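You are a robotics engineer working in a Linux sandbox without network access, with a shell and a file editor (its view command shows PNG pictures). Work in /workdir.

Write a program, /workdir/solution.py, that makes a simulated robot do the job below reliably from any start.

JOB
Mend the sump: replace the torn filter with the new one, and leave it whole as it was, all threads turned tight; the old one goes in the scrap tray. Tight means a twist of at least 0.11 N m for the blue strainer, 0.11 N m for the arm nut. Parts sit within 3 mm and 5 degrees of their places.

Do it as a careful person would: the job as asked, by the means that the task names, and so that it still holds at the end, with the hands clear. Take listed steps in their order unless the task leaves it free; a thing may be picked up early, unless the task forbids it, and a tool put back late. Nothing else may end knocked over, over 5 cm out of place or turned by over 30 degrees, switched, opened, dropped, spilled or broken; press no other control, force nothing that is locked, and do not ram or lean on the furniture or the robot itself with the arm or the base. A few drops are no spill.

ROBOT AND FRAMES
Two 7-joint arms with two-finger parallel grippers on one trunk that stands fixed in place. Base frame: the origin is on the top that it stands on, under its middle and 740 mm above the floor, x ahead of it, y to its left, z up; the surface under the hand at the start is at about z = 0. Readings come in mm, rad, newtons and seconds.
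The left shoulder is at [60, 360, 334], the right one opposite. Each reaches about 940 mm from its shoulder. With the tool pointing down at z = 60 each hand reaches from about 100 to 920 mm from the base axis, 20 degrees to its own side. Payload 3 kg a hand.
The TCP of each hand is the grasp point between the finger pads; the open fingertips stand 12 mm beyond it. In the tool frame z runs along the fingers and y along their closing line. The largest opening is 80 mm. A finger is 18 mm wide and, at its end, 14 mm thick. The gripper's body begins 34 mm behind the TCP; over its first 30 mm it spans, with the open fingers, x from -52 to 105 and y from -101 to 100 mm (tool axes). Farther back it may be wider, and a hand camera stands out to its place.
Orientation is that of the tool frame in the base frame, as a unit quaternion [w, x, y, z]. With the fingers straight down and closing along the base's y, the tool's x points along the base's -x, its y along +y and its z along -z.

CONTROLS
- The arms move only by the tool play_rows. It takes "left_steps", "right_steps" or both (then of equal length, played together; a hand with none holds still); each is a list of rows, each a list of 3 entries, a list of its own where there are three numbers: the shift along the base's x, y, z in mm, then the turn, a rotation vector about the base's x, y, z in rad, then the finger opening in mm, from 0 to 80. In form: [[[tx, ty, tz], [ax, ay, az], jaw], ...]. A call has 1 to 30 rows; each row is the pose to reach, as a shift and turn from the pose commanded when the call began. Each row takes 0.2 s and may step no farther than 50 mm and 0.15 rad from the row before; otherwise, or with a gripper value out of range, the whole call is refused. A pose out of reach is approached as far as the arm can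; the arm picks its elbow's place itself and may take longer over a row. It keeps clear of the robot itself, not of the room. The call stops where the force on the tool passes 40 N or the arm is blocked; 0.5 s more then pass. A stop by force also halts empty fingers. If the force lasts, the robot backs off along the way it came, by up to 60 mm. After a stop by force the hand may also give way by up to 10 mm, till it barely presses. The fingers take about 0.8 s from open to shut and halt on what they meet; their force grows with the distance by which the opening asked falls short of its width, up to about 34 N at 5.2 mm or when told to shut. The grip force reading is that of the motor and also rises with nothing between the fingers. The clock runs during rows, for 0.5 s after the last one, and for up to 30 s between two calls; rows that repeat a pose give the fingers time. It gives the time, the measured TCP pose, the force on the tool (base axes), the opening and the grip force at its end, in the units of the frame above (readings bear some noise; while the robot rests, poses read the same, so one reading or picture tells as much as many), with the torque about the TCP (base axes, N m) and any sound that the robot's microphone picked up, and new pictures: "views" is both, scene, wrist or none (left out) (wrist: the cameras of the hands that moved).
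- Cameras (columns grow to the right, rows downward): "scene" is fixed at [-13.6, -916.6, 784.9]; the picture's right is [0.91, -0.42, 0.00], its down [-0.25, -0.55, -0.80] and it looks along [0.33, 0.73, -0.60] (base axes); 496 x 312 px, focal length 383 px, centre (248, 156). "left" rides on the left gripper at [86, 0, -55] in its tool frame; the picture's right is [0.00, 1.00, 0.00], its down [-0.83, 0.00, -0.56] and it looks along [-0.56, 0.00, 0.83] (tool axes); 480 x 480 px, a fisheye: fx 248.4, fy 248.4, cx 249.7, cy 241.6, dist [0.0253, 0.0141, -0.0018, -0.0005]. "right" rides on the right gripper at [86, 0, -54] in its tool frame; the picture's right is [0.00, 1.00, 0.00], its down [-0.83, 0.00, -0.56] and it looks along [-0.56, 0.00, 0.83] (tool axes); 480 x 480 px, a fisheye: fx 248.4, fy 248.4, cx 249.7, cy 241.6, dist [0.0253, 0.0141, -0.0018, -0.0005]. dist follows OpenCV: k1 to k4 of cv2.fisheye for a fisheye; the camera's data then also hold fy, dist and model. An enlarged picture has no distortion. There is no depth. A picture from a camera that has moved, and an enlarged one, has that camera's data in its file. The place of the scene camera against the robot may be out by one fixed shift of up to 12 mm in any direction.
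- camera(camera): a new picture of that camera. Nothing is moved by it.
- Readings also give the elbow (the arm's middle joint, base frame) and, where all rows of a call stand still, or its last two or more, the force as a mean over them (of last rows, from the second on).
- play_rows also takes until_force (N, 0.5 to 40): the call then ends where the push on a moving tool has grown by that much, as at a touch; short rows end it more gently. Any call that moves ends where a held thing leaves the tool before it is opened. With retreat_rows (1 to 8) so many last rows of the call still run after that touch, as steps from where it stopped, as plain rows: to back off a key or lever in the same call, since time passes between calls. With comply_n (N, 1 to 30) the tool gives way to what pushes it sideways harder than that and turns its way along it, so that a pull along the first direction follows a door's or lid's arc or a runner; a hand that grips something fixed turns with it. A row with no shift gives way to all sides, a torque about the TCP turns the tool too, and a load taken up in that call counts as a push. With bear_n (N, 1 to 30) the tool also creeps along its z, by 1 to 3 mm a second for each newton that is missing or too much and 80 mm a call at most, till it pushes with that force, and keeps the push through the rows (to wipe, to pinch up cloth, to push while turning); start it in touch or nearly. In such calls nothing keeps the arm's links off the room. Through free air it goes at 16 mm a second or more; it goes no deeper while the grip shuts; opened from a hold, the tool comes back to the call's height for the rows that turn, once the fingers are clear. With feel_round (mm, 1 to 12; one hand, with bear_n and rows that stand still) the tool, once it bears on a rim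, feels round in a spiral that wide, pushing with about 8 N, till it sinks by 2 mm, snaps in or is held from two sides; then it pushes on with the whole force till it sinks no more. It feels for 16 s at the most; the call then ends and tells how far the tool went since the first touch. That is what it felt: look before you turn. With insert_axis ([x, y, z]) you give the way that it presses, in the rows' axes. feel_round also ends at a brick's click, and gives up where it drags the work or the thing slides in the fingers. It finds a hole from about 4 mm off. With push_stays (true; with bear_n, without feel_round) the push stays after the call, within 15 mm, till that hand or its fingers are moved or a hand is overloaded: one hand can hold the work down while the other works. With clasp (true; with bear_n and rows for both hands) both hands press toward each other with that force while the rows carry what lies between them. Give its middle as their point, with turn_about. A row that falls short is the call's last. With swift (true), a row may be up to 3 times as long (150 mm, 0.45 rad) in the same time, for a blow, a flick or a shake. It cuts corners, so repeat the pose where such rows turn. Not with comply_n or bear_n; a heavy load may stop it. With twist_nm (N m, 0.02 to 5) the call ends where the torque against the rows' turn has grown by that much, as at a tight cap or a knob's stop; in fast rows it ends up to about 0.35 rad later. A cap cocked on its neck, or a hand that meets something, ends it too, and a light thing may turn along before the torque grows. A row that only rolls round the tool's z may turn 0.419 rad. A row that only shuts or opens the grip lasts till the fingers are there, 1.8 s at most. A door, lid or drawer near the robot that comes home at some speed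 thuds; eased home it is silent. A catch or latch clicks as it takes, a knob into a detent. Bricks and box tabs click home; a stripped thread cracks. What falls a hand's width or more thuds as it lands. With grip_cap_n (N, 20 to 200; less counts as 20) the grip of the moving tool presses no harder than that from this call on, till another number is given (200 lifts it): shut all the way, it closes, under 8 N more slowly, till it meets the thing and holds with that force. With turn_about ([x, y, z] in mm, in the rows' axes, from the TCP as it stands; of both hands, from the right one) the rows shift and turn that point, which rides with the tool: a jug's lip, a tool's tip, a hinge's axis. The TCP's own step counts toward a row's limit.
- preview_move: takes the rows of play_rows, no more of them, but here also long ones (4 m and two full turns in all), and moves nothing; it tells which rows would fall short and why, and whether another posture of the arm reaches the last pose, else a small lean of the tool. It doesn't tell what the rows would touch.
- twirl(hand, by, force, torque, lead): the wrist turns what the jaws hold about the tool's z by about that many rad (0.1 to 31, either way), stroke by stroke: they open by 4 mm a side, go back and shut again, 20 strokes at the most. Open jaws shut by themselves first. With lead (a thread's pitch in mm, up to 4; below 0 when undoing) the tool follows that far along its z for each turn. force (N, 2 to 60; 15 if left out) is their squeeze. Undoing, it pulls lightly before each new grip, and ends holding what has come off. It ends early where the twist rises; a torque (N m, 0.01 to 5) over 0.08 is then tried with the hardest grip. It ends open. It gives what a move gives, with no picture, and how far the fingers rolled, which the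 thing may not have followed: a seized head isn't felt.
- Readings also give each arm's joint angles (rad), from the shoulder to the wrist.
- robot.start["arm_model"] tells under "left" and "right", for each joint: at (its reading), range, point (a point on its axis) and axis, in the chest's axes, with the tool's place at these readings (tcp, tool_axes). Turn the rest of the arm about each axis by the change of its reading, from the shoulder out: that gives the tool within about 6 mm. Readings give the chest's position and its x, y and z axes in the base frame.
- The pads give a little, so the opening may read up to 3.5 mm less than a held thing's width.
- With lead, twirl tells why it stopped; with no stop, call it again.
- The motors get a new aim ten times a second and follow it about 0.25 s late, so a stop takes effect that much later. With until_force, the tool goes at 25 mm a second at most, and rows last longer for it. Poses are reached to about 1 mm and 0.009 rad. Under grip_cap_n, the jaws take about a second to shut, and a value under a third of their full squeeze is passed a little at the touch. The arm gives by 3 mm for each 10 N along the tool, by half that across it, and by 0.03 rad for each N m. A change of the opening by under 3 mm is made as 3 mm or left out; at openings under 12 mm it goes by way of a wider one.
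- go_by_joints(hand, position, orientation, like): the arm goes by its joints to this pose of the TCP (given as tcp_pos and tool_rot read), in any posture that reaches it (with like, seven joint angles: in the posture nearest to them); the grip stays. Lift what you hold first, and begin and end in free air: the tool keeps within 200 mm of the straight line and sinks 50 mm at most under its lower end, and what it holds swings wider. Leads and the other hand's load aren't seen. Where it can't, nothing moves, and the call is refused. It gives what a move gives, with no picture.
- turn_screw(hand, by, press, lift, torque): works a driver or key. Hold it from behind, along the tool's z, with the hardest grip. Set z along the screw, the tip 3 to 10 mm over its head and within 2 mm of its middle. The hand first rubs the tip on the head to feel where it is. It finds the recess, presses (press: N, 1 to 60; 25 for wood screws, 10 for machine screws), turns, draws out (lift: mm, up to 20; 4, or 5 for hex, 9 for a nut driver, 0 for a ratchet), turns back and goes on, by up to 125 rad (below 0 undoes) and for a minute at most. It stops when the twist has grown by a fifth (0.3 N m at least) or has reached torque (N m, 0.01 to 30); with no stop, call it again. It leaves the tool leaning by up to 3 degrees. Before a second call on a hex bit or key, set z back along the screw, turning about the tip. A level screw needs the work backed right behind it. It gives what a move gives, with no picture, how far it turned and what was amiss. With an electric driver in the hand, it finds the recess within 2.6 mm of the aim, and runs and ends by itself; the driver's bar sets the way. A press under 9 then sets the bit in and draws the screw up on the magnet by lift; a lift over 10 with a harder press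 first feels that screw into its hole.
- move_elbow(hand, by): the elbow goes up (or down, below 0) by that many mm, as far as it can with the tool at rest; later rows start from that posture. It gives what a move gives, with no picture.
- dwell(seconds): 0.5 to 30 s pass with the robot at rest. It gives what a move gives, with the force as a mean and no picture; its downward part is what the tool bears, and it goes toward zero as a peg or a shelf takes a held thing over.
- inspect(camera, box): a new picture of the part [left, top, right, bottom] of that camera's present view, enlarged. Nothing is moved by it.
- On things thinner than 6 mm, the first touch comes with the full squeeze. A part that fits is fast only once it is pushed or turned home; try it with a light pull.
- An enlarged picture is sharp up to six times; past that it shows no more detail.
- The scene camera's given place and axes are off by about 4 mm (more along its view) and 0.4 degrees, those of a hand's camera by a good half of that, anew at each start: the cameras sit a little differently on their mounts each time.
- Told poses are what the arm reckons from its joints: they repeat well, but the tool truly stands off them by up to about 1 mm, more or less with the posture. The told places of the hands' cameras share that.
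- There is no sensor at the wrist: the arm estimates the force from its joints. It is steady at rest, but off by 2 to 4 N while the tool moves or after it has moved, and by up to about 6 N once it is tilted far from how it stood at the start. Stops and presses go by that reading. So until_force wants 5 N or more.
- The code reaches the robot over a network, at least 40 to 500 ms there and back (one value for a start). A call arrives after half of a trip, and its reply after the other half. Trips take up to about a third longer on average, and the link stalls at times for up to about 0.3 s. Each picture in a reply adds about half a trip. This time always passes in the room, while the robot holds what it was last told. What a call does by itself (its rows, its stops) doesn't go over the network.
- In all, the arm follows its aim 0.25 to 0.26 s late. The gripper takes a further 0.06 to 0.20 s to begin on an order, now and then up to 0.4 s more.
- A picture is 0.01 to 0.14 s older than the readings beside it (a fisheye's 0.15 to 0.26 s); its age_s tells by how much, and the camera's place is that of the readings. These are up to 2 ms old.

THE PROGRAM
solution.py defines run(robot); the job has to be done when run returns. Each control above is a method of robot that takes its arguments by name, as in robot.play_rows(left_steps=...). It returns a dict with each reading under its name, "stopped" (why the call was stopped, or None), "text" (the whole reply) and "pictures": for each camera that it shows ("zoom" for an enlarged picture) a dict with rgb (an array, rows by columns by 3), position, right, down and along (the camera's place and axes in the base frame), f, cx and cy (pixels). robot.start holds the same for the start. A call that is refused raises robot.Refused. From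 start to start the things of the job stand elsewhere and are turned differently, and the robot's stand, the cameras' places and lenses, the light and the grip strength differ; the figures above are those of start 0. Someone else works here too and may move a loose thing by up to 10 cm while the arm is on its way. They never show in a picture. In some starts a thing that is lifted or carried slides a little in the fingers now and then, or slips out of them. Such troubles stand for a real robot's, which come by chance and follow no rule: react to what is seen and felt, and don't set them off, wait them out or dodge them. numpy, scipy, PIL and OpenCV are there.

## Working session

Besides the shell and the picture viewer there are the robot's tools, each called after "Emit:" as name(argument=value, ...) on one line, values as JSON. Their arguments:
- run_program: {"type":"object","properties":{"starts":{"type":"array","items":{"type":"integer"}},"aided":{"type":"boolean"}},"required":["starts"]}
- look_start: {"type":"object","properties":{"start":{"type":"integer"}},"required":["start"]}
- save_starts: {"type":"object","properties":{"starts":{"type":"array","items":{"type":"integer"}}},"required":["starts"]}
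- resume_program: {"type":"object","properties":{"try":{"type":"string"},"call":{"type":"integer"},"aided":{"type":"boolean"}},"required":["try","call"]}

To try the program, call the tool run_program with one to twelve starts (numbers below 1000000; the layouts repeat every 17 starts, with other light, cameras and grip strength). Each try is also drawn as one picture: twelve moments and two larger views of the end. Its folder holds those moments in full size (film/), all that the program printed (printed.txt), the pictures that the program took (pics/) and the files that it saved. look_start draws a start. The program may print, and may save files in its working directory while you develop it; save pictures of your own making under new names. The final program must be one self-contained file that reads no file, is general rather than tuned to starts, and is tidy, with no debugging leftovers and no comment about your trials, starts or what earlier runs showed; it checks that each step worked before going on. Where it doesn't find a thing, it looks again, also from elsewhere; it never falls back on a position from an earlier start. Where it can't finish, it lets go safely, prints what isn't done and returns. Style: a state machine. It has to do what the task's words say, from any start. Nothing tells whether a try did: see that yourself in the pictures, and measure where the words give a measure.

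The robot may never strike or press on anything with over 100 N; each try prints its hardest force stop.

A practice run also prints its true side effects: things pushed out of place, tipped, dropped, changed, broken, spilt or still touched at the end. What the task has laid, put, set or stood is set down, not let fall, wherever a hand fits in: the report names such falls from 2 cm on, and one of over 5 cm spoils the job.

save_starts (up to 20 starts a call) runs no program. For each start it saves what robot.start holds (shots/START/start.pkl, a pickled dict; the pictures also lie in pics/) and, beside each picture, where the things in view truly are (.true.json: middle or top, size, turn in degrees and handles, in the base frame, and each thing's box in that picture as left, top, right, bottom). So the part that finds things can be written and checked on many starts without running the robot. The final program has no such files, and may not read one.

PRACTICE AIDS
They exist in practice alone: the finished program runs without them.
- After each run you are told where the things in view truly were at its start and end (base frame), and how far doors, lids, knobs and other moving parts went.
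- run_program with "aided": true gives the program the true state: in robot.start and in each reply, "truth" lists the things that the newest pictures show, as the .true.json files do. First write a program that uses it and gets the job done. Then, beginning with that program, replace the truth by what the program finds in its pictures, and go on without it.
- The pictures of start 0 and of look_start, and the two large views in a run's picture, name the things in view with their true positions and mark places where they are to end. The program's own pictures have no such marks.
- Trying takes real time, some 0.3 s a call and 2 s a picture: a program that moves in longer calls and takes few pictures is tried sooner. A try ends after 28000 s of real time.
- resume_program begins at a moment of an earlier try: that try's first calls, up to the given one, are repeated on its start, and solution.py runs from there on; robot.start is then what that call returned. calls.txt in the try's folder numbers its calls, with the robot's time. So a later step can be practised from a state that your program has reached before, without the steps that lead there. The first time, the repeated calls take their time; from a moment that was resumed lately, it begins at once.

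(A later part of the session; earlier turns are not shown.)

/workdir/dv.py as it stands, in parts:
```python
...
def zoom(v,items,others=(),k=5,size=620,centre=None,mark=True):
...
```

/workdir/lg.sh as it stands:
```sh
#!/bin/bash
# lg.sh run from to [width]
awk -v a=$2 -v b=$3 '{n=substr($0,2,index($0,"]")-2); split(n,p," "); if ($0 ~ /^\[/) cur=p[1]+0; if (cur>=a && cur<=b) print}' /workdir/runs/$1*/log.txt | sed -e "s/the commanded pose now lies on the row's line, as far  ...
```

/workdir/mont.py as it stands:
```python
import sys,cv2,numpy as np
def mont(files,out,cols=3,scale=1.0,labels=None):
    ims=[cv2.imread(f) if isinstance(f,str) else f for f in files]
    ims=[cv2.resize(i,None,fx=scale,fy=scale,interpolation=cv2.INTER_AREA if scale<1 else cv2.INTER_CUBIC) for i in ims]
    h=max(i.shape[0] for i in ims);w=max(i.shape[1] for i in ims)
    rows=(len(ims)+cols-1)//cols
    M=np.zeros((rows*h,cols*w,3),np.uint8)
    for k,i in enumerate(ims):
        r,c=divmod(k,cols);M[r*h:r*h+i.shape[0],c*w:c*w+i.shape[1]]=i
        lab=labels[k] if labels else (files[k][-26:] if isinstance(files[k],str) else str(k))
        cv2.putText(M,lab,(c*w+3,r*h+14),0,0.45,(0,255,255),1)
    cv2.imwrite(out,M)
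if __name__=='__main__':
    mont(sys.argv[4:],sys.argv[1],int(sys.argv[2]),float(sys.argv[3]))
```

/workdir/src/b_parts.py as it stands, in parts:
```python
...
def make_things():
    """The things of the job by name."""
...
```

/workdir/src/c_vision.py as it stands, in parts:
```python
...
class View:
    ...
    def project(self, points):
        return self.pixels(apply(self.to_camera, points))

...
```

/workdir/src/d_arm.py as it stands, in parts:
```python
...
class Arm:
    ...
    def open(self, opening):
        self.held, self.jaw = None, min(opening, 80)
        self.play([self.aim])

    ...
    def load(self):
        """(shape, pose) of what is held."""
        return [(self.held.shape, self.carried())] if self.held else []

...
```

```bash
cd /workdir && grep -v swing runs/026_start33/log.txt; python3 - <<'E'
import pickle,glob,json
o=pickle.load(open('/workdir/runs/026_start33/prev.pkl','rb'))
for x in o:
    if x[0]=='right' and x[1]==(145,-252) and x[3] in(-60,0,120) : print(x[2:4],x[4][:330].replace('\n',' '))
for s in list(range(17))+list(range(40,59)):
    t=json.load(open(glob.glob(f'/workdir/shots/{s}/pics/*scene*.true.json')[0]))
    t=t['things'] if isinstance(t,dict) else t
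    print(s,s%17,[(x['name'][:7],x['centre'][:2]) for x in t if 'centre' in x and x['name'] in('filter','scrap tray','sump leaflet','steel screen')])
E
```

```text
[  3   11.9] right (145, -252) 
 -65 bd 1.5c bd 0.8c bd 0.2  OK 0.2  OK 0.1  bd 0.2c bd 0.7c bd 1.4c jt 2.1c jt 2.4c bd 2.5c
 -50 bd 2.0c bd 1.3c bd 0.7  OK 0.5  OK 0.4  bd 0.7  jt 1.2c bd 1.9c bd 2.7c jt 2.7c bd 2.7c
 -35 bd 2.4c bd 1.8c bd 1.3c bd 1.0c bd 1.0c jt 1.2c bd 1.7c bd 2.3c bd 3.1c bd 2.6c bd 2.6c
 -20 jt 2.6c jt 2.2c bd 1.8c bd 1.7c jt 1.6c jt 1.8c bd 2.1c bd 2.6c bd 3.0c bd 3.0c bd 3.0c
   0 jt 2.6c jt 2.5c jt 2.5c jt 2.5c jt 2.5c jt 2.5c jt 2.5c bd 2.5c bd 2.5c bd 2.5c bd 2.6c
  20 jt 2.2c jt 2.6c jt 3.0c jt 2.9c jt 2.9c jt 3.0c jt 2.6c jt 2.1c jt 1.8c bd 1.7  bd 1.7 
  35 jt 1.8c jt 2.4c jt 3.1c jt 2.5c jt 2.5c jt 3.0c bd 2.3c bd 1.7c bd 1.3  ap 1.1  ap 1.1 
[  3   11.9] right (100, -220) 
 -65 bd 1.4c bd 0.7c bd 0.2  OK 0.2  OK 0.1c bd 0.1c bd 0.7c bd 1.4c jt 2.1c jt 2.4c jt 2.4c
 -50 bd 1.9c bd 1.2c bd 0.7  OK 0.4  OK 0.3c bd 0.6c bd 1.2c jt 1.9c jt 2.7c jt 2.6c bd 2.6c
 -35 jt 2.3c jt 1.7c bd 1.2  bd 0.9c bd 0.9c jt 1.2c bd 1.6c bd 2.3c bd 3.0c bd 2.6c bd 2.6c
 -20 jt 2.5c jt 2.1c bd 1.8c bd 1.6c jt 1.6c jt 1.7c bd 2.0c bd 2.5c bd 3.0c bd 3.0c bd 3.0c
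   0 jt 2.5c jt 2.4c jt 2.4c jt 2.4c jt 2.4c jt 2.4c jt 2.4c bd 2.4c bd 2.4c bd 2.4c bd 2.5c
  20 jt 2.1c jt 2.5c jt 3.0c jt 3.0c jt 3.0c jt 2.9c jt 2.5c jt 2.1c jt 1.8c ap 1.6  ap 1.6 
  35 jt 1.7c jt 2.3c jt 3.0c jt 2.6c jt 2.5c jt 3.0c jt 2.3c jt 1.7c bd 1.2  OK 1.0  ap 1.1c
[  3   11.9] right (190, -360) 
 -65 jt 1.5c bd 0.8c bd 0.3c OK 0.2  OK 0.1  bd 0.2c bd 0.8c jt 1.4c bd 2.1c jt 2.5c jt 2.5c
 -50 bd 2.0c bd 1.3c bd 0.8c OK 0.5c OK 0.5c bd 0.8c jt 1.3c bd 2.0c bd 2.7c bd 2.8c bd 2.8c
 -35 bd 2.4c bd 1.8c bd 1.4c bd 1.1c bd 1.1c jt 1.3c jt 1.8c bd 2.4c bd 3.1c jt 2.6c bd 2.6c
 -20 bd 2.7c bd 2.2c bd 1.9c bd 1.7c bd 1.7c jt 1.9c bd 2.2c bd 2.6c bd 3.1c bd 2.9c bd 2.9c
   0 bd 2.6c jt 2.6c jt 2.6c jt 2.6c jt 2.6c jt 2.6c jt 2.6c bd 2.6c bd 2.6c bd 2.6c bd 2.6c
  20 bd 2.3c jt 2.7c jt 3.1c jt 2.9c jt 2.9c jt 3.1c jt 2.6c bd 2.2c bd 1.9c bd 1.8  bd 1.8 
  35 bd 1.8c jt 2.4c jt 3.1c jt 2.5c jt 2.5c jt 3.0c bd 2.4c bd 1.8c bd 1.4c bd 1.2  bd 1.2 
[  5  123.5] left (145, -252) 
 -65 ap 1.1  jt 0.6c -- 0.6c -- 1.4c -- 2.4c -- 3.2c -- 2.9c -- 2.0c -- 1.4c bd 0.6c OK 1.1 
 -50 ap 1.1  bd 0.6c -- 0.8c -- 1.6c -- 2.6c -- 3.4c -- 2.8c -- 1.8c -- 0.9c bd 0.6c OK 1.1 
 -35 jt 1.1c bd 0.7c -- 1.2c -- 1.9c -- 2.7c -- 3.3c -- 2.6c -- 1.8c -- 1.1c bd 0.6c bd 1.1c
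 -20 jt 1.0c -- 1.1c -- 1.5c -- 2.0c -- 2.4c -- 2.6c -- 2.4c -- 1.9c -- 1.5c bd 1.1c -- 1.0c
   0 -- 1.7c -- 1.7c -- 1.7c -- 1.7c -- 1.6c -- 1.6c -- 1.6c -- 1.7c -- 1.7c -- 1.7c -- 1.7c
  20 -- 2.4c -- 2.0c -- 1.5c -- 1.1c bd 0.8  bd 0.7  bd 0.8  -- 1.1c -- 1.5c -- 2.0c -- 2.5c
  35 -- 2.7c -- 1.9c -- 1.1c bd 0.6c OK 0.2  OK 0.1  OK 0.3  bd 0.6c -- 1.2c -- 1.9c -- 2.7c
[  5  123.5] left (100, -220) 
 -65 ap 1.1  jt 0.6c bd 0.2c bd 0.6c -- 1.5c -- 2.5c -- 3.6c -- 2.4c -- 1.2c bd 0.6c bd 1.1 
 -50 ap 1.1  ap 0.6c bd 0.2c -- 0.9c -- 1.7c -- 2.7c -- 3.5c -- 2.4c -- 1.4c bd 0.6c bd 1.1 
 -35 jt 1.1c bd 0.5c -- 0.6c -- 1.2c -- 1.9c -- 2.7c -- 3.2c -- 2.5c -- 1.7c -- 1.0c bd 1.1c
 -20 jt 1.0c bd 0.8c -- 1.1c -- 1.5c -- 1.9c -- 2.3c -- 2.5c -- 2.2c -- 1.8c -- 1.3c bd 1.0c
   0 jt 1.6c -- 1.6c -- 1.6c -- 1.6c -- 1.5c -- 1.5  -- 1.5  -- 1.6  -- 1.6c -- 1.6c -- 1.6c
  20 -- 2.6c -- 2.3c -- 1.8c -- 1.3c bd 0.9c OK 0.7  OK 0.6  OK 0.8  -- 1.1c bd 1.5c bd 2.0c
  35 -- 3.2c -- 2.5c -- 1.7c -- 1.0c bd 0.4c OK 0.1  OK 0.1  OK 0.2c bd 0.6c -- 1.2c bd 2.0c
[  5  123.5] left (190, -360) 
 -65 jt 1.1c -- 1.3c -- 2.2c -- 2.8c -- 3.1c -- 3.3c -- 3.5c -- 3.5c -- 2.9  -- 1.7  bd 1.1 
 -50 -- 1.1c -- 1.5c -- 2.4c -- 3.2c -- 3.4c -- 3.1c -- 2.8c -- 2.8c -- 2.3c OK 1.3c bd 1.1c
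 -35 jt 1.2c -- 1.8c -- 2.6c -- 3.4c -- 3.3c -- 2.8c -- 2.2c -- 2.1c -- 1.7c -- 1.0c -- 1.1c
 -20 -- 1.5c -- 2.0c -- 2.5c -- 2.7c -- 2.7c -- 2.4c -- 2.0c -- 1.6c -- 1.2c -- 1.0c -- 1.0c
   0 -- 1.8c -- 1.8c -- 1.8c -- 1.8c -- 1.8c -- 1.8c -- 1.8c -- 1.8c -- 1.8c -- 1.8c -- 1.8c
  20 -- 2.1c -- 1.6c -- 1.2  -- 1.0  bd 0.9  -- 1.1c -- 1.5c -- 2.0c -- 2.5c -- 2.8c -- 2.7c
  35 -- 2.2c -- 2.1c -- 1.7  OK 0.9  -- 0.3  bd 0.6c -- 1.1c -- 1.8c -- 2.6c -- 3.4c -- 3.3c
(-65, -60) every row is in reach
(-65, 0) right hand would fall short: row 22, 23, 24, 25, 26 (row 22: the arm would meet the robot's body; short by 6.0 mm and 0.0 rad; no clear posture reaches the last pose from here; it does with the tool turned by [-0.017, 0.105, -0.244] rad about the base axes)
(-65, 120) right hand would fall short: row 12, 13, 14, 15, 16, 17, 18, 19, 20 (row 12: joint 4 at its end (1 is at the shoulder); short by 16.0 mm and 0.192 rad; no clear posture reaches the last pose from here)
(-50, -60) every row is in reach
(-50, 0) right hand would fall short: row 21, 22, 23, 24, 25 (row 21: the arm would meet the robot's body; short by 5.0 mm and 0.0 rad; no clear posture reaches the last pose from here; it does with the tool turned by [-0.401, 0.192, -0.279] rad about the base axes)
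(-50, 120) right hand would fall short: row 13, 14, 15, 16, 17, 18, 19, 20 (row 13: joint 4 at its end (1 is at the shoulder); short by 27.0 mm and 0.314 rad; no clear posture reaches the last pose from here)
(-35, -60) right hand would fall short: row 20 (row 20: the arm would meet the robot's body; short by 8.0 mm and 0.0 rad; no clear posture reaches the last pose from here; it does with the tool turned by [-0.227, 0.052, 0.105] rad about the base axes)
(-35, 0) right hand would fall short: row 20, 21, 22, 23, 24 (row 20: joint 2, 4 at its end (1 is at the shoulder); short by 12.0 mm and 0.0 rad; no clear posture reaches the last pose from here; it does with the tool turned by [-0.401, 0.262, -0.209] rad about the base axes)
(-35, 120) right hand would fall short: row 13, 14, 15, 16, 17, 18, 19, 20 (row 13: the arm would meet the robot's body; short by 5.0 mm and 0.052 rad; no clear posture reaches the last pose from here)
(-20, -60) right hand would fall short: row 15, 16, 17, 18, 19, 20 (row 15: the arm would meet the robot's body; short by 24.0 mm and 0.0 rad; no clear posture reaches the last pose from here; it does with the tool turned by [-0.506, 0.087, 0.122] rad about the base axes)
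(-20, 0) right hand would fall short: row 19, 20, 21, 22, 23, 24 (row 19: joint 2, 4 at its end (1 is at the shoulder); short by 42.0 mm and 0.0 rad; no clear posture reaches the last pose from here; it does with the tool turned by [-0.052, 0.489, -0.175] rad about the base axes)
(-20, 120) right hand would fall short: row 16, 17, 18, 19, 20 (row 16: the arm would meet the robot's body; short by 59.0 mm and 0.0 rad; no clear posture reaches the last pose from here)
(0, -60) right hand would fall short: row 13, 14, 15, 16, 17, 18, 19, 20 (row 13: joint 2, 4 at its end (1 is at the shoulder); short by 15.0 mm and 0.0 rad; no clear posture reaches the last pose from here)
(0, 0) right hand would fall short: row 17, 18, 19, 20, 21, 22, 23, 24 (row 17: joint 2, 4 at its end (1 is at the shoulder); short by 15.0 mm and 0.0 rad; no clear posture reaches the last pose from here)
(0, 120) right hand would fall short: row 17, 18, 19, 20 (row 17: the arm would meet the robot's body; short by 63.0 mm and 0.0 rad; no clear posture reaches the last pose from here; it does with the tool turned by [-0.524, 0.07, 0.0] rad about the base axes)
(20, -60) right hand would fall short: row 11, 12, 13, 14, 15, 16, 17, 18, 19, 20 (row 11: joint 2, 4 at its end (1 is at the shoulder); short by 10.0 mm and 0.0 rad; no clear posture reaches the last pose from here)
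(20, 0) right hand would fall short: row 16, 17, 18, 19, 20, 21, 22, 23, 24 (row 16: joint 2, 4 at its end (1 is at the shoulder); short by 18.0 mm and 0.0 rad; no clear posture reaches the last pose from here)
(20, 120) right hand would fall short: row 18, 19, 20 (row 18: the arm would meet the robot's body; short by 49.0 mm and 0.0 rad; no clear posture reaches the last pose from here; it does with the tool turned by [-0.192, -0.14, 0.087] rad about the base axes)
(35, -60) right hand would fall short: row 8, 9, 10, 11, 12, 13, 14, 15, 16, 17, 18, 19, 20 (row 8: joint 2, 4 at its end (1 is at the shoulder); short by 11.0 mm and 0.035 rad; no clear posture reaches the last pose from here)
(35, 0) right hand would fall short: row 15, 16, 17, 18, 19, 20, 21, 22, 23, 24 (row 15: joint 4 at its end (1 is at the shoulder); short by 14.0 mm and 0.0 rad; no clear posture reaches the last pose from here)
(35, 120) right hand would fall short: row 19, 20 (row 19: the arm would meet the robot's body; short by 53.0 mm and 0.0 rad; another posture of the arm reaches the last pose)
0 0 [('filter', [252.0, -309.0]), ('steel s', [320.0, -50.0]), ('sump le', [564.0, 181.0]), ('scrap t', [361.0, -405.0])]
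1 1 [('filter', [148.0, -210.0]), ('steel s', [370.0, -100.0]), ('sump le', [603.0, 118.0]), ('scrap t', [469.0, -356.0])]
2 2 [('filter', [133.0, -210.0]), ('steel s', [370.0, -100.0]), ('sump le', [590.0, 130.0]), ('scrap t', [262.0, -428.0])]
3 3 [('filter', [245.0, -350.0]), ('steel s', [370.0, -150.0]), ('sump le', [586.0, 138.0])]
4 4 [('filter', [279.0, -256.0]), ('steel s', [320.0, -50.0]), ('sump le', [582.0, 182.0]), ('scrap t', [506.0, -351.0])]
5 5 [('filter', [416.0, -254.0]), ('steel s', [320.0, -50.0]), ('sump le', [585.0, 210.0])]
6 6 [('filter', [254.0, -283.0]), ('steel s', [320.0, -50.0]), ('scrap t', [407.0, -386.0]), ('sump le', [526.0, 269.0])]
7 7 [('filter', [235.0, -485.0]), ('steel s', [370.0, -200.0]), ('scrap t', [479.0, -492.0]), ('sump le', [577.0, 149.0])]
8 8 [('filter', [266.0, -239.0]), ('steel s', [320.0, -50.0]), ('sump le', [536.0, 243.0]), ('scrap t', [404.0, -423.0])]
9 9 [('filter', [307.0, -406.0]), ('steel s', [320.0, -50.0]), ('sump le', [550.0, 148.0]), ('scrap t', [478.0, -289.0])]
10 10 [('filter', [418.0, -462.0]), ('steel s', [370.0, -100.0]), ('sump le', [609.0, 208.0]), ('scrap t', [346.0, -325.0])]
11 11 [('filter', [80.0, -187.0]), ('steel s', [320.0, -50.0]), ('sump le', [513.0, 285.0]), ('scrap t', [391.0, -289.0])]
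12 12 [('filter', [136.0, -113.0]), ('steel s', [320.0, -50.0]), ('sump le', [548.0, 231.0])]
13 13 [('filter', [192.0, -229.0]), ('steel s', [370.0, -200.0]), ('sump le', [602.0, 72.0]), ('scrap t', [302.0, -497.0])]
14 14 [('filter', [316.0, -443.0]), ('steel s', [320.0, -250.0]), ('sump le', [579.0, -5.0])]
15 15 [('filter', [164.0, -166.0]), ('steel s', [370.0, -50.0]), ('sump le', [595.0, 90.0]), ('scrap t', [348.0, -432.0])]
16 16 [('filter', [145.0, -252.0]), ('steel s', [320.0, -50.0]), ('sump le', [550.0, 134.0]), ('scrap t', [468.0, -386.0])]
40 6 [('filter', [254.0, -283.0]), ('steel s', [320.0, -50.0]), ('sump le', [526.0, 269.0]), ('scrap t', [407.0, -386.0])]
41 7 [('filter', [235.0, -485.0]), ('steel s', [370.0, -200.0]), ('sump le', [577.0, 149.0]), ('scrap t', [479.0, -492.0])]
42 8 [('filter', [266.0, -239.0]), ('steel s', [320.0, -50.0]), ('scrap t', [404.0, -423.0]), ('sump le', [536.0, 243.0])]
43 9 [('filter', [307.0, -406.0]), ('steel s', [320.0, -50.0]), ('sump le', [550.0, 148.0]), ('scrap t', [478.0, -289.0])]
44 10 [('filter', [418.0, -462.0]), ('steel s', [370.0, -100.0]), ('sump le', [609.0, 208.0]), ('scrap t', [346.0, -325.0])]
45 11 [('filter', [80.0, -187.0]), ('steel s', [320.0, -50.0]), ('scrap t', [391.0, -289.0]), ('sump le', [513.0, 285.0])]
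46 12 [('steel s', [320.0, -50.0]), ('sump le', [548.0, 231.0]), ('scrap t', [256.0, -371.0])]
47 13 [('filter', [192.0, -229.0]), ('steel s', [370.0, -200.0]), ('sump le', [602.0, 72.0]), ('scrap t', [302.0, -497.0])]
48 14 [('filter', [316.0, -443.0]), ('steel s', [320.0, -250.0]), ('sump le', [579.0, -5.0]), ('scrap t', [176.0, -617.0])]
49 15 [('filter', [164.0, -166.0]), ('steel s', [370.0, -50.0]), ('sump le', [595.0, 90.0]), ('scrap t', [348.0, -432.0])]
50 16 [('filter', [145.0, -252.0]), ('steel s', [320.0, -50.0]), ('sump le', [550.0, 134.0]), ('scrap t', [468.0, -386.0])]
51 0 [('filter', [252.0, -309.0]), ('steel s', [320.0, -50.0]), ('sump le', [564.0, 181.0]), ('scrap t', [361.0, -405.0])]
52 1 [('filter', [148.0, -210.0]), ('steel s', [370.0, -100.0]), ('sump le', [603.0, 118.0]), ('scrap t', [469.0, -356.0])]
53 2 [('filter', [133.0, -210.0]), ('steel s', [370.0, -100.0]), ('sump le', [590.0, 130.0]), ('scrap t', [262.0, -428.0])]
54 3 [('filter', [245.0, -350.0]), ('steel s', [370.0, -150.0]), ('sump le', [586.0, 138.0]), ('scrap t', [523.0, -362.0])]
55 4 [('filter', [279.0, -256.0]), ('steel s', [320.0, -50.0]), ('scrap t', [506.0, -351.0]), ('sump le', [582.0, 182.0])]
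56 5 [('filter', [416.0, -254.0]), ('steel s', [320.0, -50.0]), ('sump le', [585.0, 210.0]), ('scrap t', [298.0, -420.0])]
57 6 [('filter', [254.0, -283.0]), ('steel s', [320.0, -50.0]), ('scrap t', [407.0, -386.0]), ('sump le', [526.0, 269.0])]
58 7 [('filter', [235.0, -485.0]), ('steel s', [370.0, -200.0]), ('scrap t', [479.0, -492.0]), ('sump le', [577.0, 149.0])]
```

```bash
cd /workdir && cat > ev_col.py <<'E'
from dv import *
T=make_things()
for r in sorted(glob.glob('runs/025_*')+glob.glob('runs/024_*')):
    rec={'left':[],'right':[]}
    for f in sorted(glob.glob(r+'/v*.pkl')):
        v=load(f); log=np.log(cv2.GaussianBlur(v.picture['rgb'].astype(np.float32),(0,0),1.0)+4)
        w=np.median(log[-30:-4,190:310].reshape(-1,3),axis=0)
        ch=np.stack([log[...,0]-log[...,1],log[...,1]-log[...,2]],-1)
        g=(v.colours['green']*v.usable)>0
        if g.sum()<3000: continue
        t=ch[g]; tm=np.median(t,0)
        rec[v.d['side']].append([w[0]-w[1],w[1]-w[2],*tm,*np.std(t,0),v.tool[2,3]])
    for s,a in rec.items():
        a=np.array(a); f=lambda k:'%5.2f..%5.2f'%(a[:,k].min(),a[:,k].max())
        print(r[5:],s[0],'first white %5.2f %5.2f'%tuple(a[0,:2]),'| white warm',f(0),'yel',f(1),'| table warm',f(2),'yel',f(3),'sd %.3f %.3f'%tuple(a[:,4:6].max(0)))
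E
python3 ev_col.py
```

```text
024_start23 l first white  0.05  0.05 | white warm  0.04.. 0.11 yel  0.04.. 0.25 | table warm -0.13..-0.12 yel  0.22.. 0.26 sd 0.017 0.037
024_start23 r first white  0.06  0.08 | white warm  0.05.. 0.11 yel  0.08.. 0.25 | table warm -0.14..-0.11 yel  0.22.. 0.27 sd 0.016 0.043
024_start25 l first white  0.01  0.11 | white warm -0.02.. 0.07 yel  0.10.. 0.27 | table warm -0.20..-0.18 yel  0.25.. 0.30 sd 0.020 0.054
024_start25 r first white  0.07  0.12 | white warm  0.06.. 0.13 yel  0.12.. 0.29 | table warm -0.13..-0.10 yel  0.27.. 0.32 sd 0.020 0.049
024_start30 l first white  0.08  0.11 | white warm  0.05.. 0.14 yel  0.10.. 0.31 | table warm -0.12..-0.09 yel  0.29.. 0.31 sd 0.019 0.038
024_start30 r first white  0.09  0.13 | white warm  0.07.. 0.14 yel  0.10.. 0.29 | table warm -0.10..-0.08 yel  0.29.. 0.33 sd 0.019 0.031
025_start32 l first white  0.11  0.15 | white warm  0.08.. 0.16 yel  0.12.. 0.28 | table warm -0.08..-0.07 yel  0.30.. 0.32 sd 0.013 0.027
025_start32 r first white  0.09  0.15 | white warm  0.08.. 0.13 yel  0.15.. 0.27 | table warm -0.11..-0.10 yel  0.30.. 0.34 sd 0.019 0.028
025_start33 l first white  0.05  0.07 | white warm  0.03.. 0.10 yel  0.06.. 0.21 | table warm -0.15..-0.15 yel  0.21.. 0.24 sd 0.018 0.029
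025_start33 r first white  0.03  0.05 | white warm  0.01.. 0.10 yel  0.05.. 0.18 | table warm -0.17..-0.14 yel  0.18.. 0.23 sd 0.019 0.036
025_start34 l first white  0.00 -0.00 | white warm -0.03.. 0.06 yel -0.02.. 0.19 | table warm -0.19..-0.16 yel  0.17.. 0.22 sd 0.020 0.038
025_start34 r first white  0.03  0.08 | white warm  0.01.. 0.08 yel  0.08.. 0.25 | table warm -0.17..-0.15 yel  0.22.. 0.26 sd 0.019 0.043
025_start35 l first white  0.05  0.09 | white warm  0.01.. 0.13 yel  0.06.. 0.26 | table warm -0.14..-0.11 yel  0.24.. 0.28 sd 0.017 0.032
025_start35 r first white  0.09  0.13 | white warm  0.05.. 0.15 yel  0.13.. 0.30 | table warm -0.11..-0.09 yel  0.28.. 0.34 sd 0.020 0.040
025_start36 l first white  0.04  0.14 | white warm -0.00.. 0.10 yel  0.13.. 0.29 | table warm -0.15..-0.14 yel  0.28.. 0.32 sd 0.014 0.037
025_start36 r first white  0.04  0.12 | white warm  0.01.. 0.09 yel  0.10.. 0.29 | table warm -0.16..-0.14 yel  0.26.. 0.30 sd 0.017 0.035
025_start37 l first white  0.11  0.13 | white warm  0.06.. 0.18 yel  0.08.. 0.30 | table warm -0.09..-0.05 yel  0.28.. 0.36 sd 0.019 0.056
025_start37 r first white  0.05  0.12 | white warm  0.04.. 0.12 yel  0.12.. 0.27 | table warm -0.15..-0.13 yel  0.26.. 0.29 sd 0.017 0.035
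025_start38 l first white  0.05  0.07 | white warm  0.01.. 0.11 yel  0.03.. 0.21 | table warm -0.15..-0.13 yel  0.20.. 0.26 sd 0.017 0.044
025_start38 r first white  0.06  0.09 | white warm  0.05.. 0.14 yel  0.09.. 0.24 | table warm -0.13..-0.11 yel  0.24.. 0.28 sd 0.018 0.048
025_start39 l first white  0.04  0.10 | white warm  0.01.. 0.10 yel  0.06.. 0.23 | table warm -0.16..-0.14 yel  0.22.. 0.28 sd 0.015 0.044
025_start39 r first white  0.03  0.05 | white warm  0.01.. 0.08 yel  0.05.. 0.22 | table warm -0.17..-0.15 yel  0.20.. 0.23 sd 0.022 0.047
025_start40 l first white  0.14  0.17 | white warm  0.13.. 0.20 yel  0.15.. 0.34 | table warm -0.04..-0.02 yel  0.30.. 0.36 sd 0.016 0.039
025_start40 r first white  0.07  0.11 | white warm  0.04.. 0.11 yel  0.11.. 0.28 | table warm -0.13..-0.11 yel  0.27.. 0.31 sd 0.022 0.047
025_start41 l first white  0.05  0.06 | white warm  0.02.. 0.11 yel  0.03.. 0.26 | table warm -0.13..-0.11 yel  0.24.. 0.29 sd 0.017 0.047
025_start41 r first white  0.10  0.12 | white warm  0.07.. 0.15 yel  0.07.. 0.28 | table warm -0.10..-0.07 yel  0.28.. 0.31 sd 0.018 0.033
025_start42 l first white  0.06  0.10 | white warm  0.04.. 0.13 yel  0.10.. 0.26 | table warm -0.14..-0.12 yel  0.26.. 0.27 sd 0.014 0.034
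025_start42 r first white  0.05  0.10 | white warm  0.05.. 0.11 yel  0.10.. 0.25 | table warm -0.14..-0.12 yel  0.25.. 0.28 sd 0.017 0.030
025_start43 l first white  0.05  0.15 | white warm  0.03.. 0.11 yel  0.11.. 0.28 | table warm -0.14..-0.12 yel  0.28.. 0.33 sd 0.021 0.036
025_start43 r first white  0.07  0.12 | white warm  0.06.. 0.13 yel  0.12.. 0.29 | table warm -0.12..-0.10 yel  0.27.. 0.31 sd 0.018 0.036
```

```bash
cd /workdir && ./lg.sh 025_start40 192 228 200 | sed 's/ J \[[^]]*\]//' ; ./lg.sh 025_start40 346 366 200 | sed 's/ J \[[^]]*\]//'; python3 - <<'E'
from dv import *
T=make_things(); th=T['blue strainer']; ims=[]
for n in (197,201,213,352,355,374):
    v=load(f'runs/025_start40/v{n}.pkl'); t=v.d['truth']['blue strainer']; print(n,t)
    c=v.project(np.array(t['centre']))
    p=v.d['poses']['blue strainer']
    if p is None: p=v.tool@v.d['grip']
    ims.append(zoom(v,[(th.shape,p)],k=3.5 if n not in (352,) else 5,size=520,centre=c,mark=n>213))
cv2.imwrite('/tmp/m.png',np.vstack([np.hstack(ims[i:i+3]) for i in range(0,len(ims),3)]))
E
```

```text
[192 338.9] spin l 5 (321.1 -10.5 95.1 y-44.2 l0.2) F [4.5,1.1,0.8] Tz -0.19 o 32.5 
[193 340.6] feel l 5 {uf: 9} (319.8 -10.9 102.7 y-44.7 l0.2) F [0.6,0.4,-2.1] Tz -0.23 o 32.5 
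[193 340.6] unscrew [left] -> None 0.1s
[194 344.9] feel l 18 {uf: 20} (320.0 -10.9 168.0 y-44.7 l0.1) F [0.4,0.0,-1.6] Tz -0.08 o 32.5 
[194 344.9] fetch [blue strainer:None] -> left 0.4s
[194 344.9] spot [blue strainer:None,(0.0 0.0 0.0 y-0.0 l0.0),[<left None inf>],[320.2 -10.8 168. ],[[510. -70. 0.]]] -> (150.0 -110.0 0.0 y-0.0 l0.0) 0.2s
[196 349.6] follow l 17 (150.1 -110.0 118.0 y-154.0 l0.1) F [0.2,-0.14,0.7] Tz -0.08 o 32.5 
[197 349.6] photo check_grip<set_down<put_aside blue strainer believed (150.2 -110.0 73.0 y-154.0 l0.1) TRUE [150.0,-109.0,98.0] y149.0 t0 [73.0,123.0]
[197 349.6] seen_in_hand [.,left] -> [(126.8 -122.3 78.3 y-153.5 l40.1),0.52] 0.1s
[197 349.6] PRINT Trouble: the blue strainer has slid in the fingers.
[197 349.6] STATE RECOVER 
[198 352.8] feel l 10 {uf: 20} (150.1 -109.9 142.6 y-154.0 l0.1) F [1.3,0.9,-1.7] Tz -0.11 o 32.5 
[198 352.8] spot [blue strainer:None,(0.1 0.2 0.1 y0.2 l0.5),[<left None inf>],[ 150. -110. 143.],[[510. -70. 0.]]] -> (170.1 150.2 0.1 y0.2 l0.5) 0.1s
[200 358.1] follow l 21 (168.9 145.0 120.2 y-92.3 l40.7) F [0.49,-2.16,-0.3] Tz -0.03 o 32.5 
[201 358.1] photo check_grip<set_down<put_aside blue strainer believed (169.9 150.8 72.9 y-92.1 l0.5) TRUE [169.0,159.0,106.0] y-156.0 t41 [64.0,147.0]
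[201 358.1] seen_in_hand [.,left] -> [(169.6 153.5 80.4 y-91.8 l0.6),0.61] 0.0s
[201 358.1] PRINT Trouble: the blue strainer has slid in the fingers.
[201 358.1] STATE RECOVER 
[202 361.2] feel l 10 {uf: 20} (169.4 144.4 145.5 y-92.3 l40.7) F [3.5,-1.2,-0.8] Tz 0.17 o 32.5 
[202 361.2] spot [blue strainer:None,(0.1 0.2 0.1 y0.2 l0.5),[<left None inf>],[169.2 144.4 145.4],[[510. -70. 0.]]] -> (170.1 150.2 0.1 y0.2 l0.5) 0.0s
[204 362.8] follow l 3 (169.2 141.1 112.3 y-92.3 l40.7) F [1.29,-2.16,-0.46] Tz 0.01 o 32.5 
[205 362.8] photo check_grip<set_down<put_aside blue strainer believed (169.8 149.7 72.5 y-92.1 l0.5) TRUE [170.0,155.0,98.0] y-156.0 t41 [56.0,139.0]
[205 362.8] seen_in_hand [.,left] -> [(170.3 150.1 73.3 y-92.0 l0.6),0.63] 0.0s
[206 367.8] feel l 22 {uf: 7.0} (170.2 141.0 41.5 y-92.2 l40.7) F [1.8,-2.8,0.9] Tz -0.04 o 32.5 ["row 19: FORCE; "]
[207 368.9] open l 1 (169.7 141.3 41.5 y-92.2 l40.7) F [2.26,-2.67,0.64] Tz 0.02 o 44.5 
[208 370.6] feel l 3 {uf: 5} (169.9 141.2 38.9 y-92.2 l40.8) F [2.6,-2.8,0.2] Tz 0.08 o 45.1 ["row 3: FORCE; "]
[209 371.9] open l 1 (170.0 141.2 38.8 y-92.2 l40.8) F [2.54,-2.87,0.45] Tz 0.07 o 59.1 
[210 375.0] feel l 12 {uf: 12} (169.3 141.1 70.4 y-92.2 l40.7) F [0.8,-0.4,-0.7] Tz -0.08 o 59.1 
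[212 377.1] follow l 5 (169.4 141.6 99.7 y-92.4 l40.7) F [0.82,-2.27,0.08] Tz -0.18 o 59.1 
[213 377.1] photo sight<set_down<put_aside
[213 377.1] locate [.,blue strainer:(171.0 149.9 -0.0 y-92.0 l0.0),[171. 149.9 -0. ],160,[]] -> False 0.0s TRUE [168.0,149.0,23.0] y-154.0 t67 [-19.0,65.0]
[213 377.1] PRINT Trouble: the blue strainer isn't where it was.
[213 377.1] STATE RECOVER 
[214 378.6] open l 1 (169.4 141.6 99.6 y-92.4 l40.7) F [0.76,-2.47,-0.05] Tz -0.19 o 73.1 
[215 381.7] feel l 12 {uf: 12} (169.5 141.5 132.0 y-92.4 l40.7) F [1.0,-1.3,-0.9] Tz -0.03 o 73.1 
[215 381.7] STATE FIND blue strainer
[217 387.2] follow l 22 (480.0 360.3 450.0 y-0.0 l0.1) F [1.37,-1.54,-0.5] Tz -0.21 o 73.1 
[218 389.4] swing l 0 (423.0 570.4 449.6 y30.0 l0.2) F [0.7,-0.9,-0.5] Tz -0.15 o 73.1 
[219 393.6] swing r 0 (480.1 -359.6 449.9 y-0.1 l0.2) F [0.1,-0.4,0.7] Tz -0.13 o 65.8 
[221 398.5] follow r 19 (171.2 150.4 250.0 y122.8 l0.1) F [-0.11,0.27,1.45] Tz -0.02 o 65.8 
[222 398.5] photo find<work<work
[222 398.5] locate [.,blue strainer:None,[171. 149.9 -0. ],250,[]] -> False 0.0s TRUE [168.0,149.0,23.0] y-154.0 t67 [-19.0,65.0]
[222 398.5] locate [.,blue strainer:None,[218.6 78. 303.9],600,[]] -> False 0.1s TRUE [168.0,149.0,23.0] y-154.0 t67 [-19.0,65.0]
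[223 398.5] preview_move ['right hand would fall short: row 10,11,12,13,14 (row 10: the arm would meet the other arm; short by 0.0 mm and 0.087 rad; no clear posture reaches the last pose from here; i
[224 398.5] preview_move ['right hand would fall short: row 10,11,12,13,14 (row 10: the arm would meet the other arm; short by 0.0 mm and 0.087 rad; no clear posture reaches the last pose from here; i
[225 398.5] preview_move ['right hand would fall short: row 18,19,20 (row 18: the arm would meet the other arm; short by 7.0 mm and 0.0 rad; no clear posture reaches the last pose from here; it does w
[226 398.5] preview_move ['right hand would fall short: row 18,19,20 (row 18: the arm would meet the other arm; short by 7.0 mm and 0.0 rad; no clear posture reaches the last pose from here; it does w
[226 398.5] PRINT Trouble: there is no clear way for the right hand.
[226 398.5] STATE RECOVER 
[226 398.5] STATE FIND blue strainer
[228 401.4] follow r 2 (171.3 150.4 250.1 y122.6 l0.1) F [0.0,0.0,1.96] Tz -0.02 o 65.8 
[346 624.6] feel r 12 {uf: 12} (320.1 -53.3 119.6 y90.0 l0.2) F [0.0,1.3,0.3] Tz -0.27 o 63.8 
[348 626.6] follow r 5 (319.9 -52.9 149.8 y90.0 l0.2) F [-1.54,1.42,0.54] Tz -0.04 o 63.8 
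[349 626.6] photo put_in<work<work
[349 626.6] is_in_seat [.,steel screen:(320.4 -50.8 70.0 y0.2 l0.0)] -> True 0.0s TRUE [321.0,-50.0,81.0] y-90.0 t0 [70.0,91.0]
[349 626.6] STATE PUT_IN blue strainer
[349 626.6] plan [blue strainer:(168.3 143.4 -0.0 y22.1 l0.0),(320.2 -10.8 47.0 y0.2 l0.0),True] -> [<right (168.3 143.4 45.0 y122.8 l0.0) 0.24>,<left (320.2 -10.8 92.0 y-134.8 l0.0) 0.02>] 0.0s
[351 629.9] follow r 9 (168.3 143.3 155.2 y122.8 l0.3) F [-0.72,0.3,0.95] Tz -0.01 o 52.6 
[352 629.9] photo sight<approach<fetch
[352 629.9] sight [right,blue strainer:(168.8 142.4 -0.0 y41.0 l0.0)] -> None 0.1s TRUE [168.0,149.0,23.0] y-154.0 t67 [-19.0,65.0]
[354 632.3] follow r 5 (168.2 143.4 86.2 y122.8 l0.3) F [0.3,0.71,0.39] Tz 0.07 o 52.6 
[355 632.3] photo sight<approach<fetch
[355 632.3] locate [.,blue strainer:(169.7 142.0 -0.0 y2.4 l0.0),[168.8 142.4 -0. ],160,[]] -> True 0.0s TRUE [168.0,149.0,23.0] y-154.0 t67 [-19.0,65.0]
[355 632.3] sight [right,blue strainer:(169.7 142.0 -0.0 y2.4 l0.0)] -> None 0.1s TRUE [168.0,149.0,23.0] y-154.0 t67 [-19.0,65.0]
[356 633.9] follow r 2 (170.2 141.6 69.7 y122.8 l0.3) F [-0.6,0.9,2.2] Tz -0.06 o 52.6 
[357 636.6] feel r 10 {uf: 7.0} (170.0 141.7 44.4 y122.8 l0.3) F [-0.7,0.6,0.5] Tz 0.06 o 52.6 
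[358 638.5] shut_on r 2 (170.2 141.8 48.7 y122.8 l0.2) F [-0.92,-0.76,7.35] Tz -0.02 o 28.8 
[358 638.5] PRINT Trouble: the fingers didn't get hold of the blue strainer.
[358 638.5] STATE RECOVER 
[359 640.6] open r 1 (170.2 141.7 48.4 y122.8 l0.2) F [-0.67,1.58,1.12] Tz 0.1 o 42.8 
[360 643.7] feel r 12 {uf: 12} (169.6 142.2 77.5 y122.8 l0.2) F [-1.0,0.8,-0.3] Tz -0.14 o 42.8 
[360 643.7] STATE PUT_IN blue strainer
[360 643.7] plan [blue strainer:(169.7 142.0 -0.0 y2.4 l0.0),(320.2 -10.8 47.0 y0.2 l0.0),True] -> [<right (169.7 142.0 45.0 y122.7 l0.0) 0.21>,<left (320.2 -10.8 92.0 y-134.8 l0.0) 0.02>] 0.0s
[362 646.2] follow r 7 (170.3 141.4 155.3 y122.8 l0.2) F [-0.08,0.77,0.55] Tz -0.13 o 52.9 
[363 646.2] photo sight<approach<fetch
[363 646.2] locate [.,blue strainer:(169.7 142.0 -0.0 y2.4 l0.0),[169.7 142. -0. ],130,[]] -> False 0.0s TRUE [156.0,187.0,25.0] y25.0 t113 [-13.0,63.0]
[363 646.2] locate [.,blue strainer:(169.7 142.0 -0.0 y2.4 l0.0),[169.7 142. -0. ],160,[]] -> False 0.0s TRUE [156.0,187.0,25.0] y25.0 t113 [-13.0,63.0]
[363 646.2] PRINT Trouble: the blue strainer isn't where it was.
[363 646.2] STATE RECOVER 
[364 647.8] open r 1 (170.3 141.5 155.2 y122.8 l0.2) F [-0.13,0.86,0.13] Tz -0.14 o 66.9 
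[365 650.9] feel r 12 {uf: 12} (169.2 141.6 186.8 y122.8 l0.2) F [1.0,1.8,-0.1] Tz -0.16 o 66.9 
[365 650.9] STATE FIND blue strainer
197 {'name': 'blue strainer', 'centre': [150.0, -109.0, 98.0], 'size': [50.0, 50.0, 50.0], 'yaw': 149.0, 'tilt': 0, 'foot_top_z': [73.0, 123.0]}
201 {'name': 'blue strainer', 'centre': [169.0, 159.0, 106.0], 'size': [50.0, 50.0, 50.0], 'yaw': -156.0, 'tilt': 41, 'foot_top_z': [64.0, 147.0]}
213 {'name': 'blue strainer', 'centre': [168.0, 149.0, 23.0], 'size': [50.0, 50.0, 50.0], 'yaw': -154.0, 'tilt': 67, 'foot_top_z': [-19.0, 65.0]}
352 {'name': 'blue strainer', 'centre': [168.0, 149.0, 23.0], 'size': [50.0, 50.0, 50.0], 'yaw': -154.0, 'tilt': 67, 'foot_top_z': [-19.0, 65.0]}
355 {'name': 'blue strainer', 'centre': [168.0, 149.0, 23.0], 'size': [50.0, 50.0, 50.0], 'yaw': -154.0, 'tilt': 67, 'foot_top_z': [-19.0, 65.0]}
374 {'name': 'blue strainer', 'centre': [156.0, 187.0, 25.0], 'size': [50.0, 50.0, 50.0], 'yaw': 25.0, 'tilt': 113, 'foot_top_z': [-13.0, 63.0]}
```

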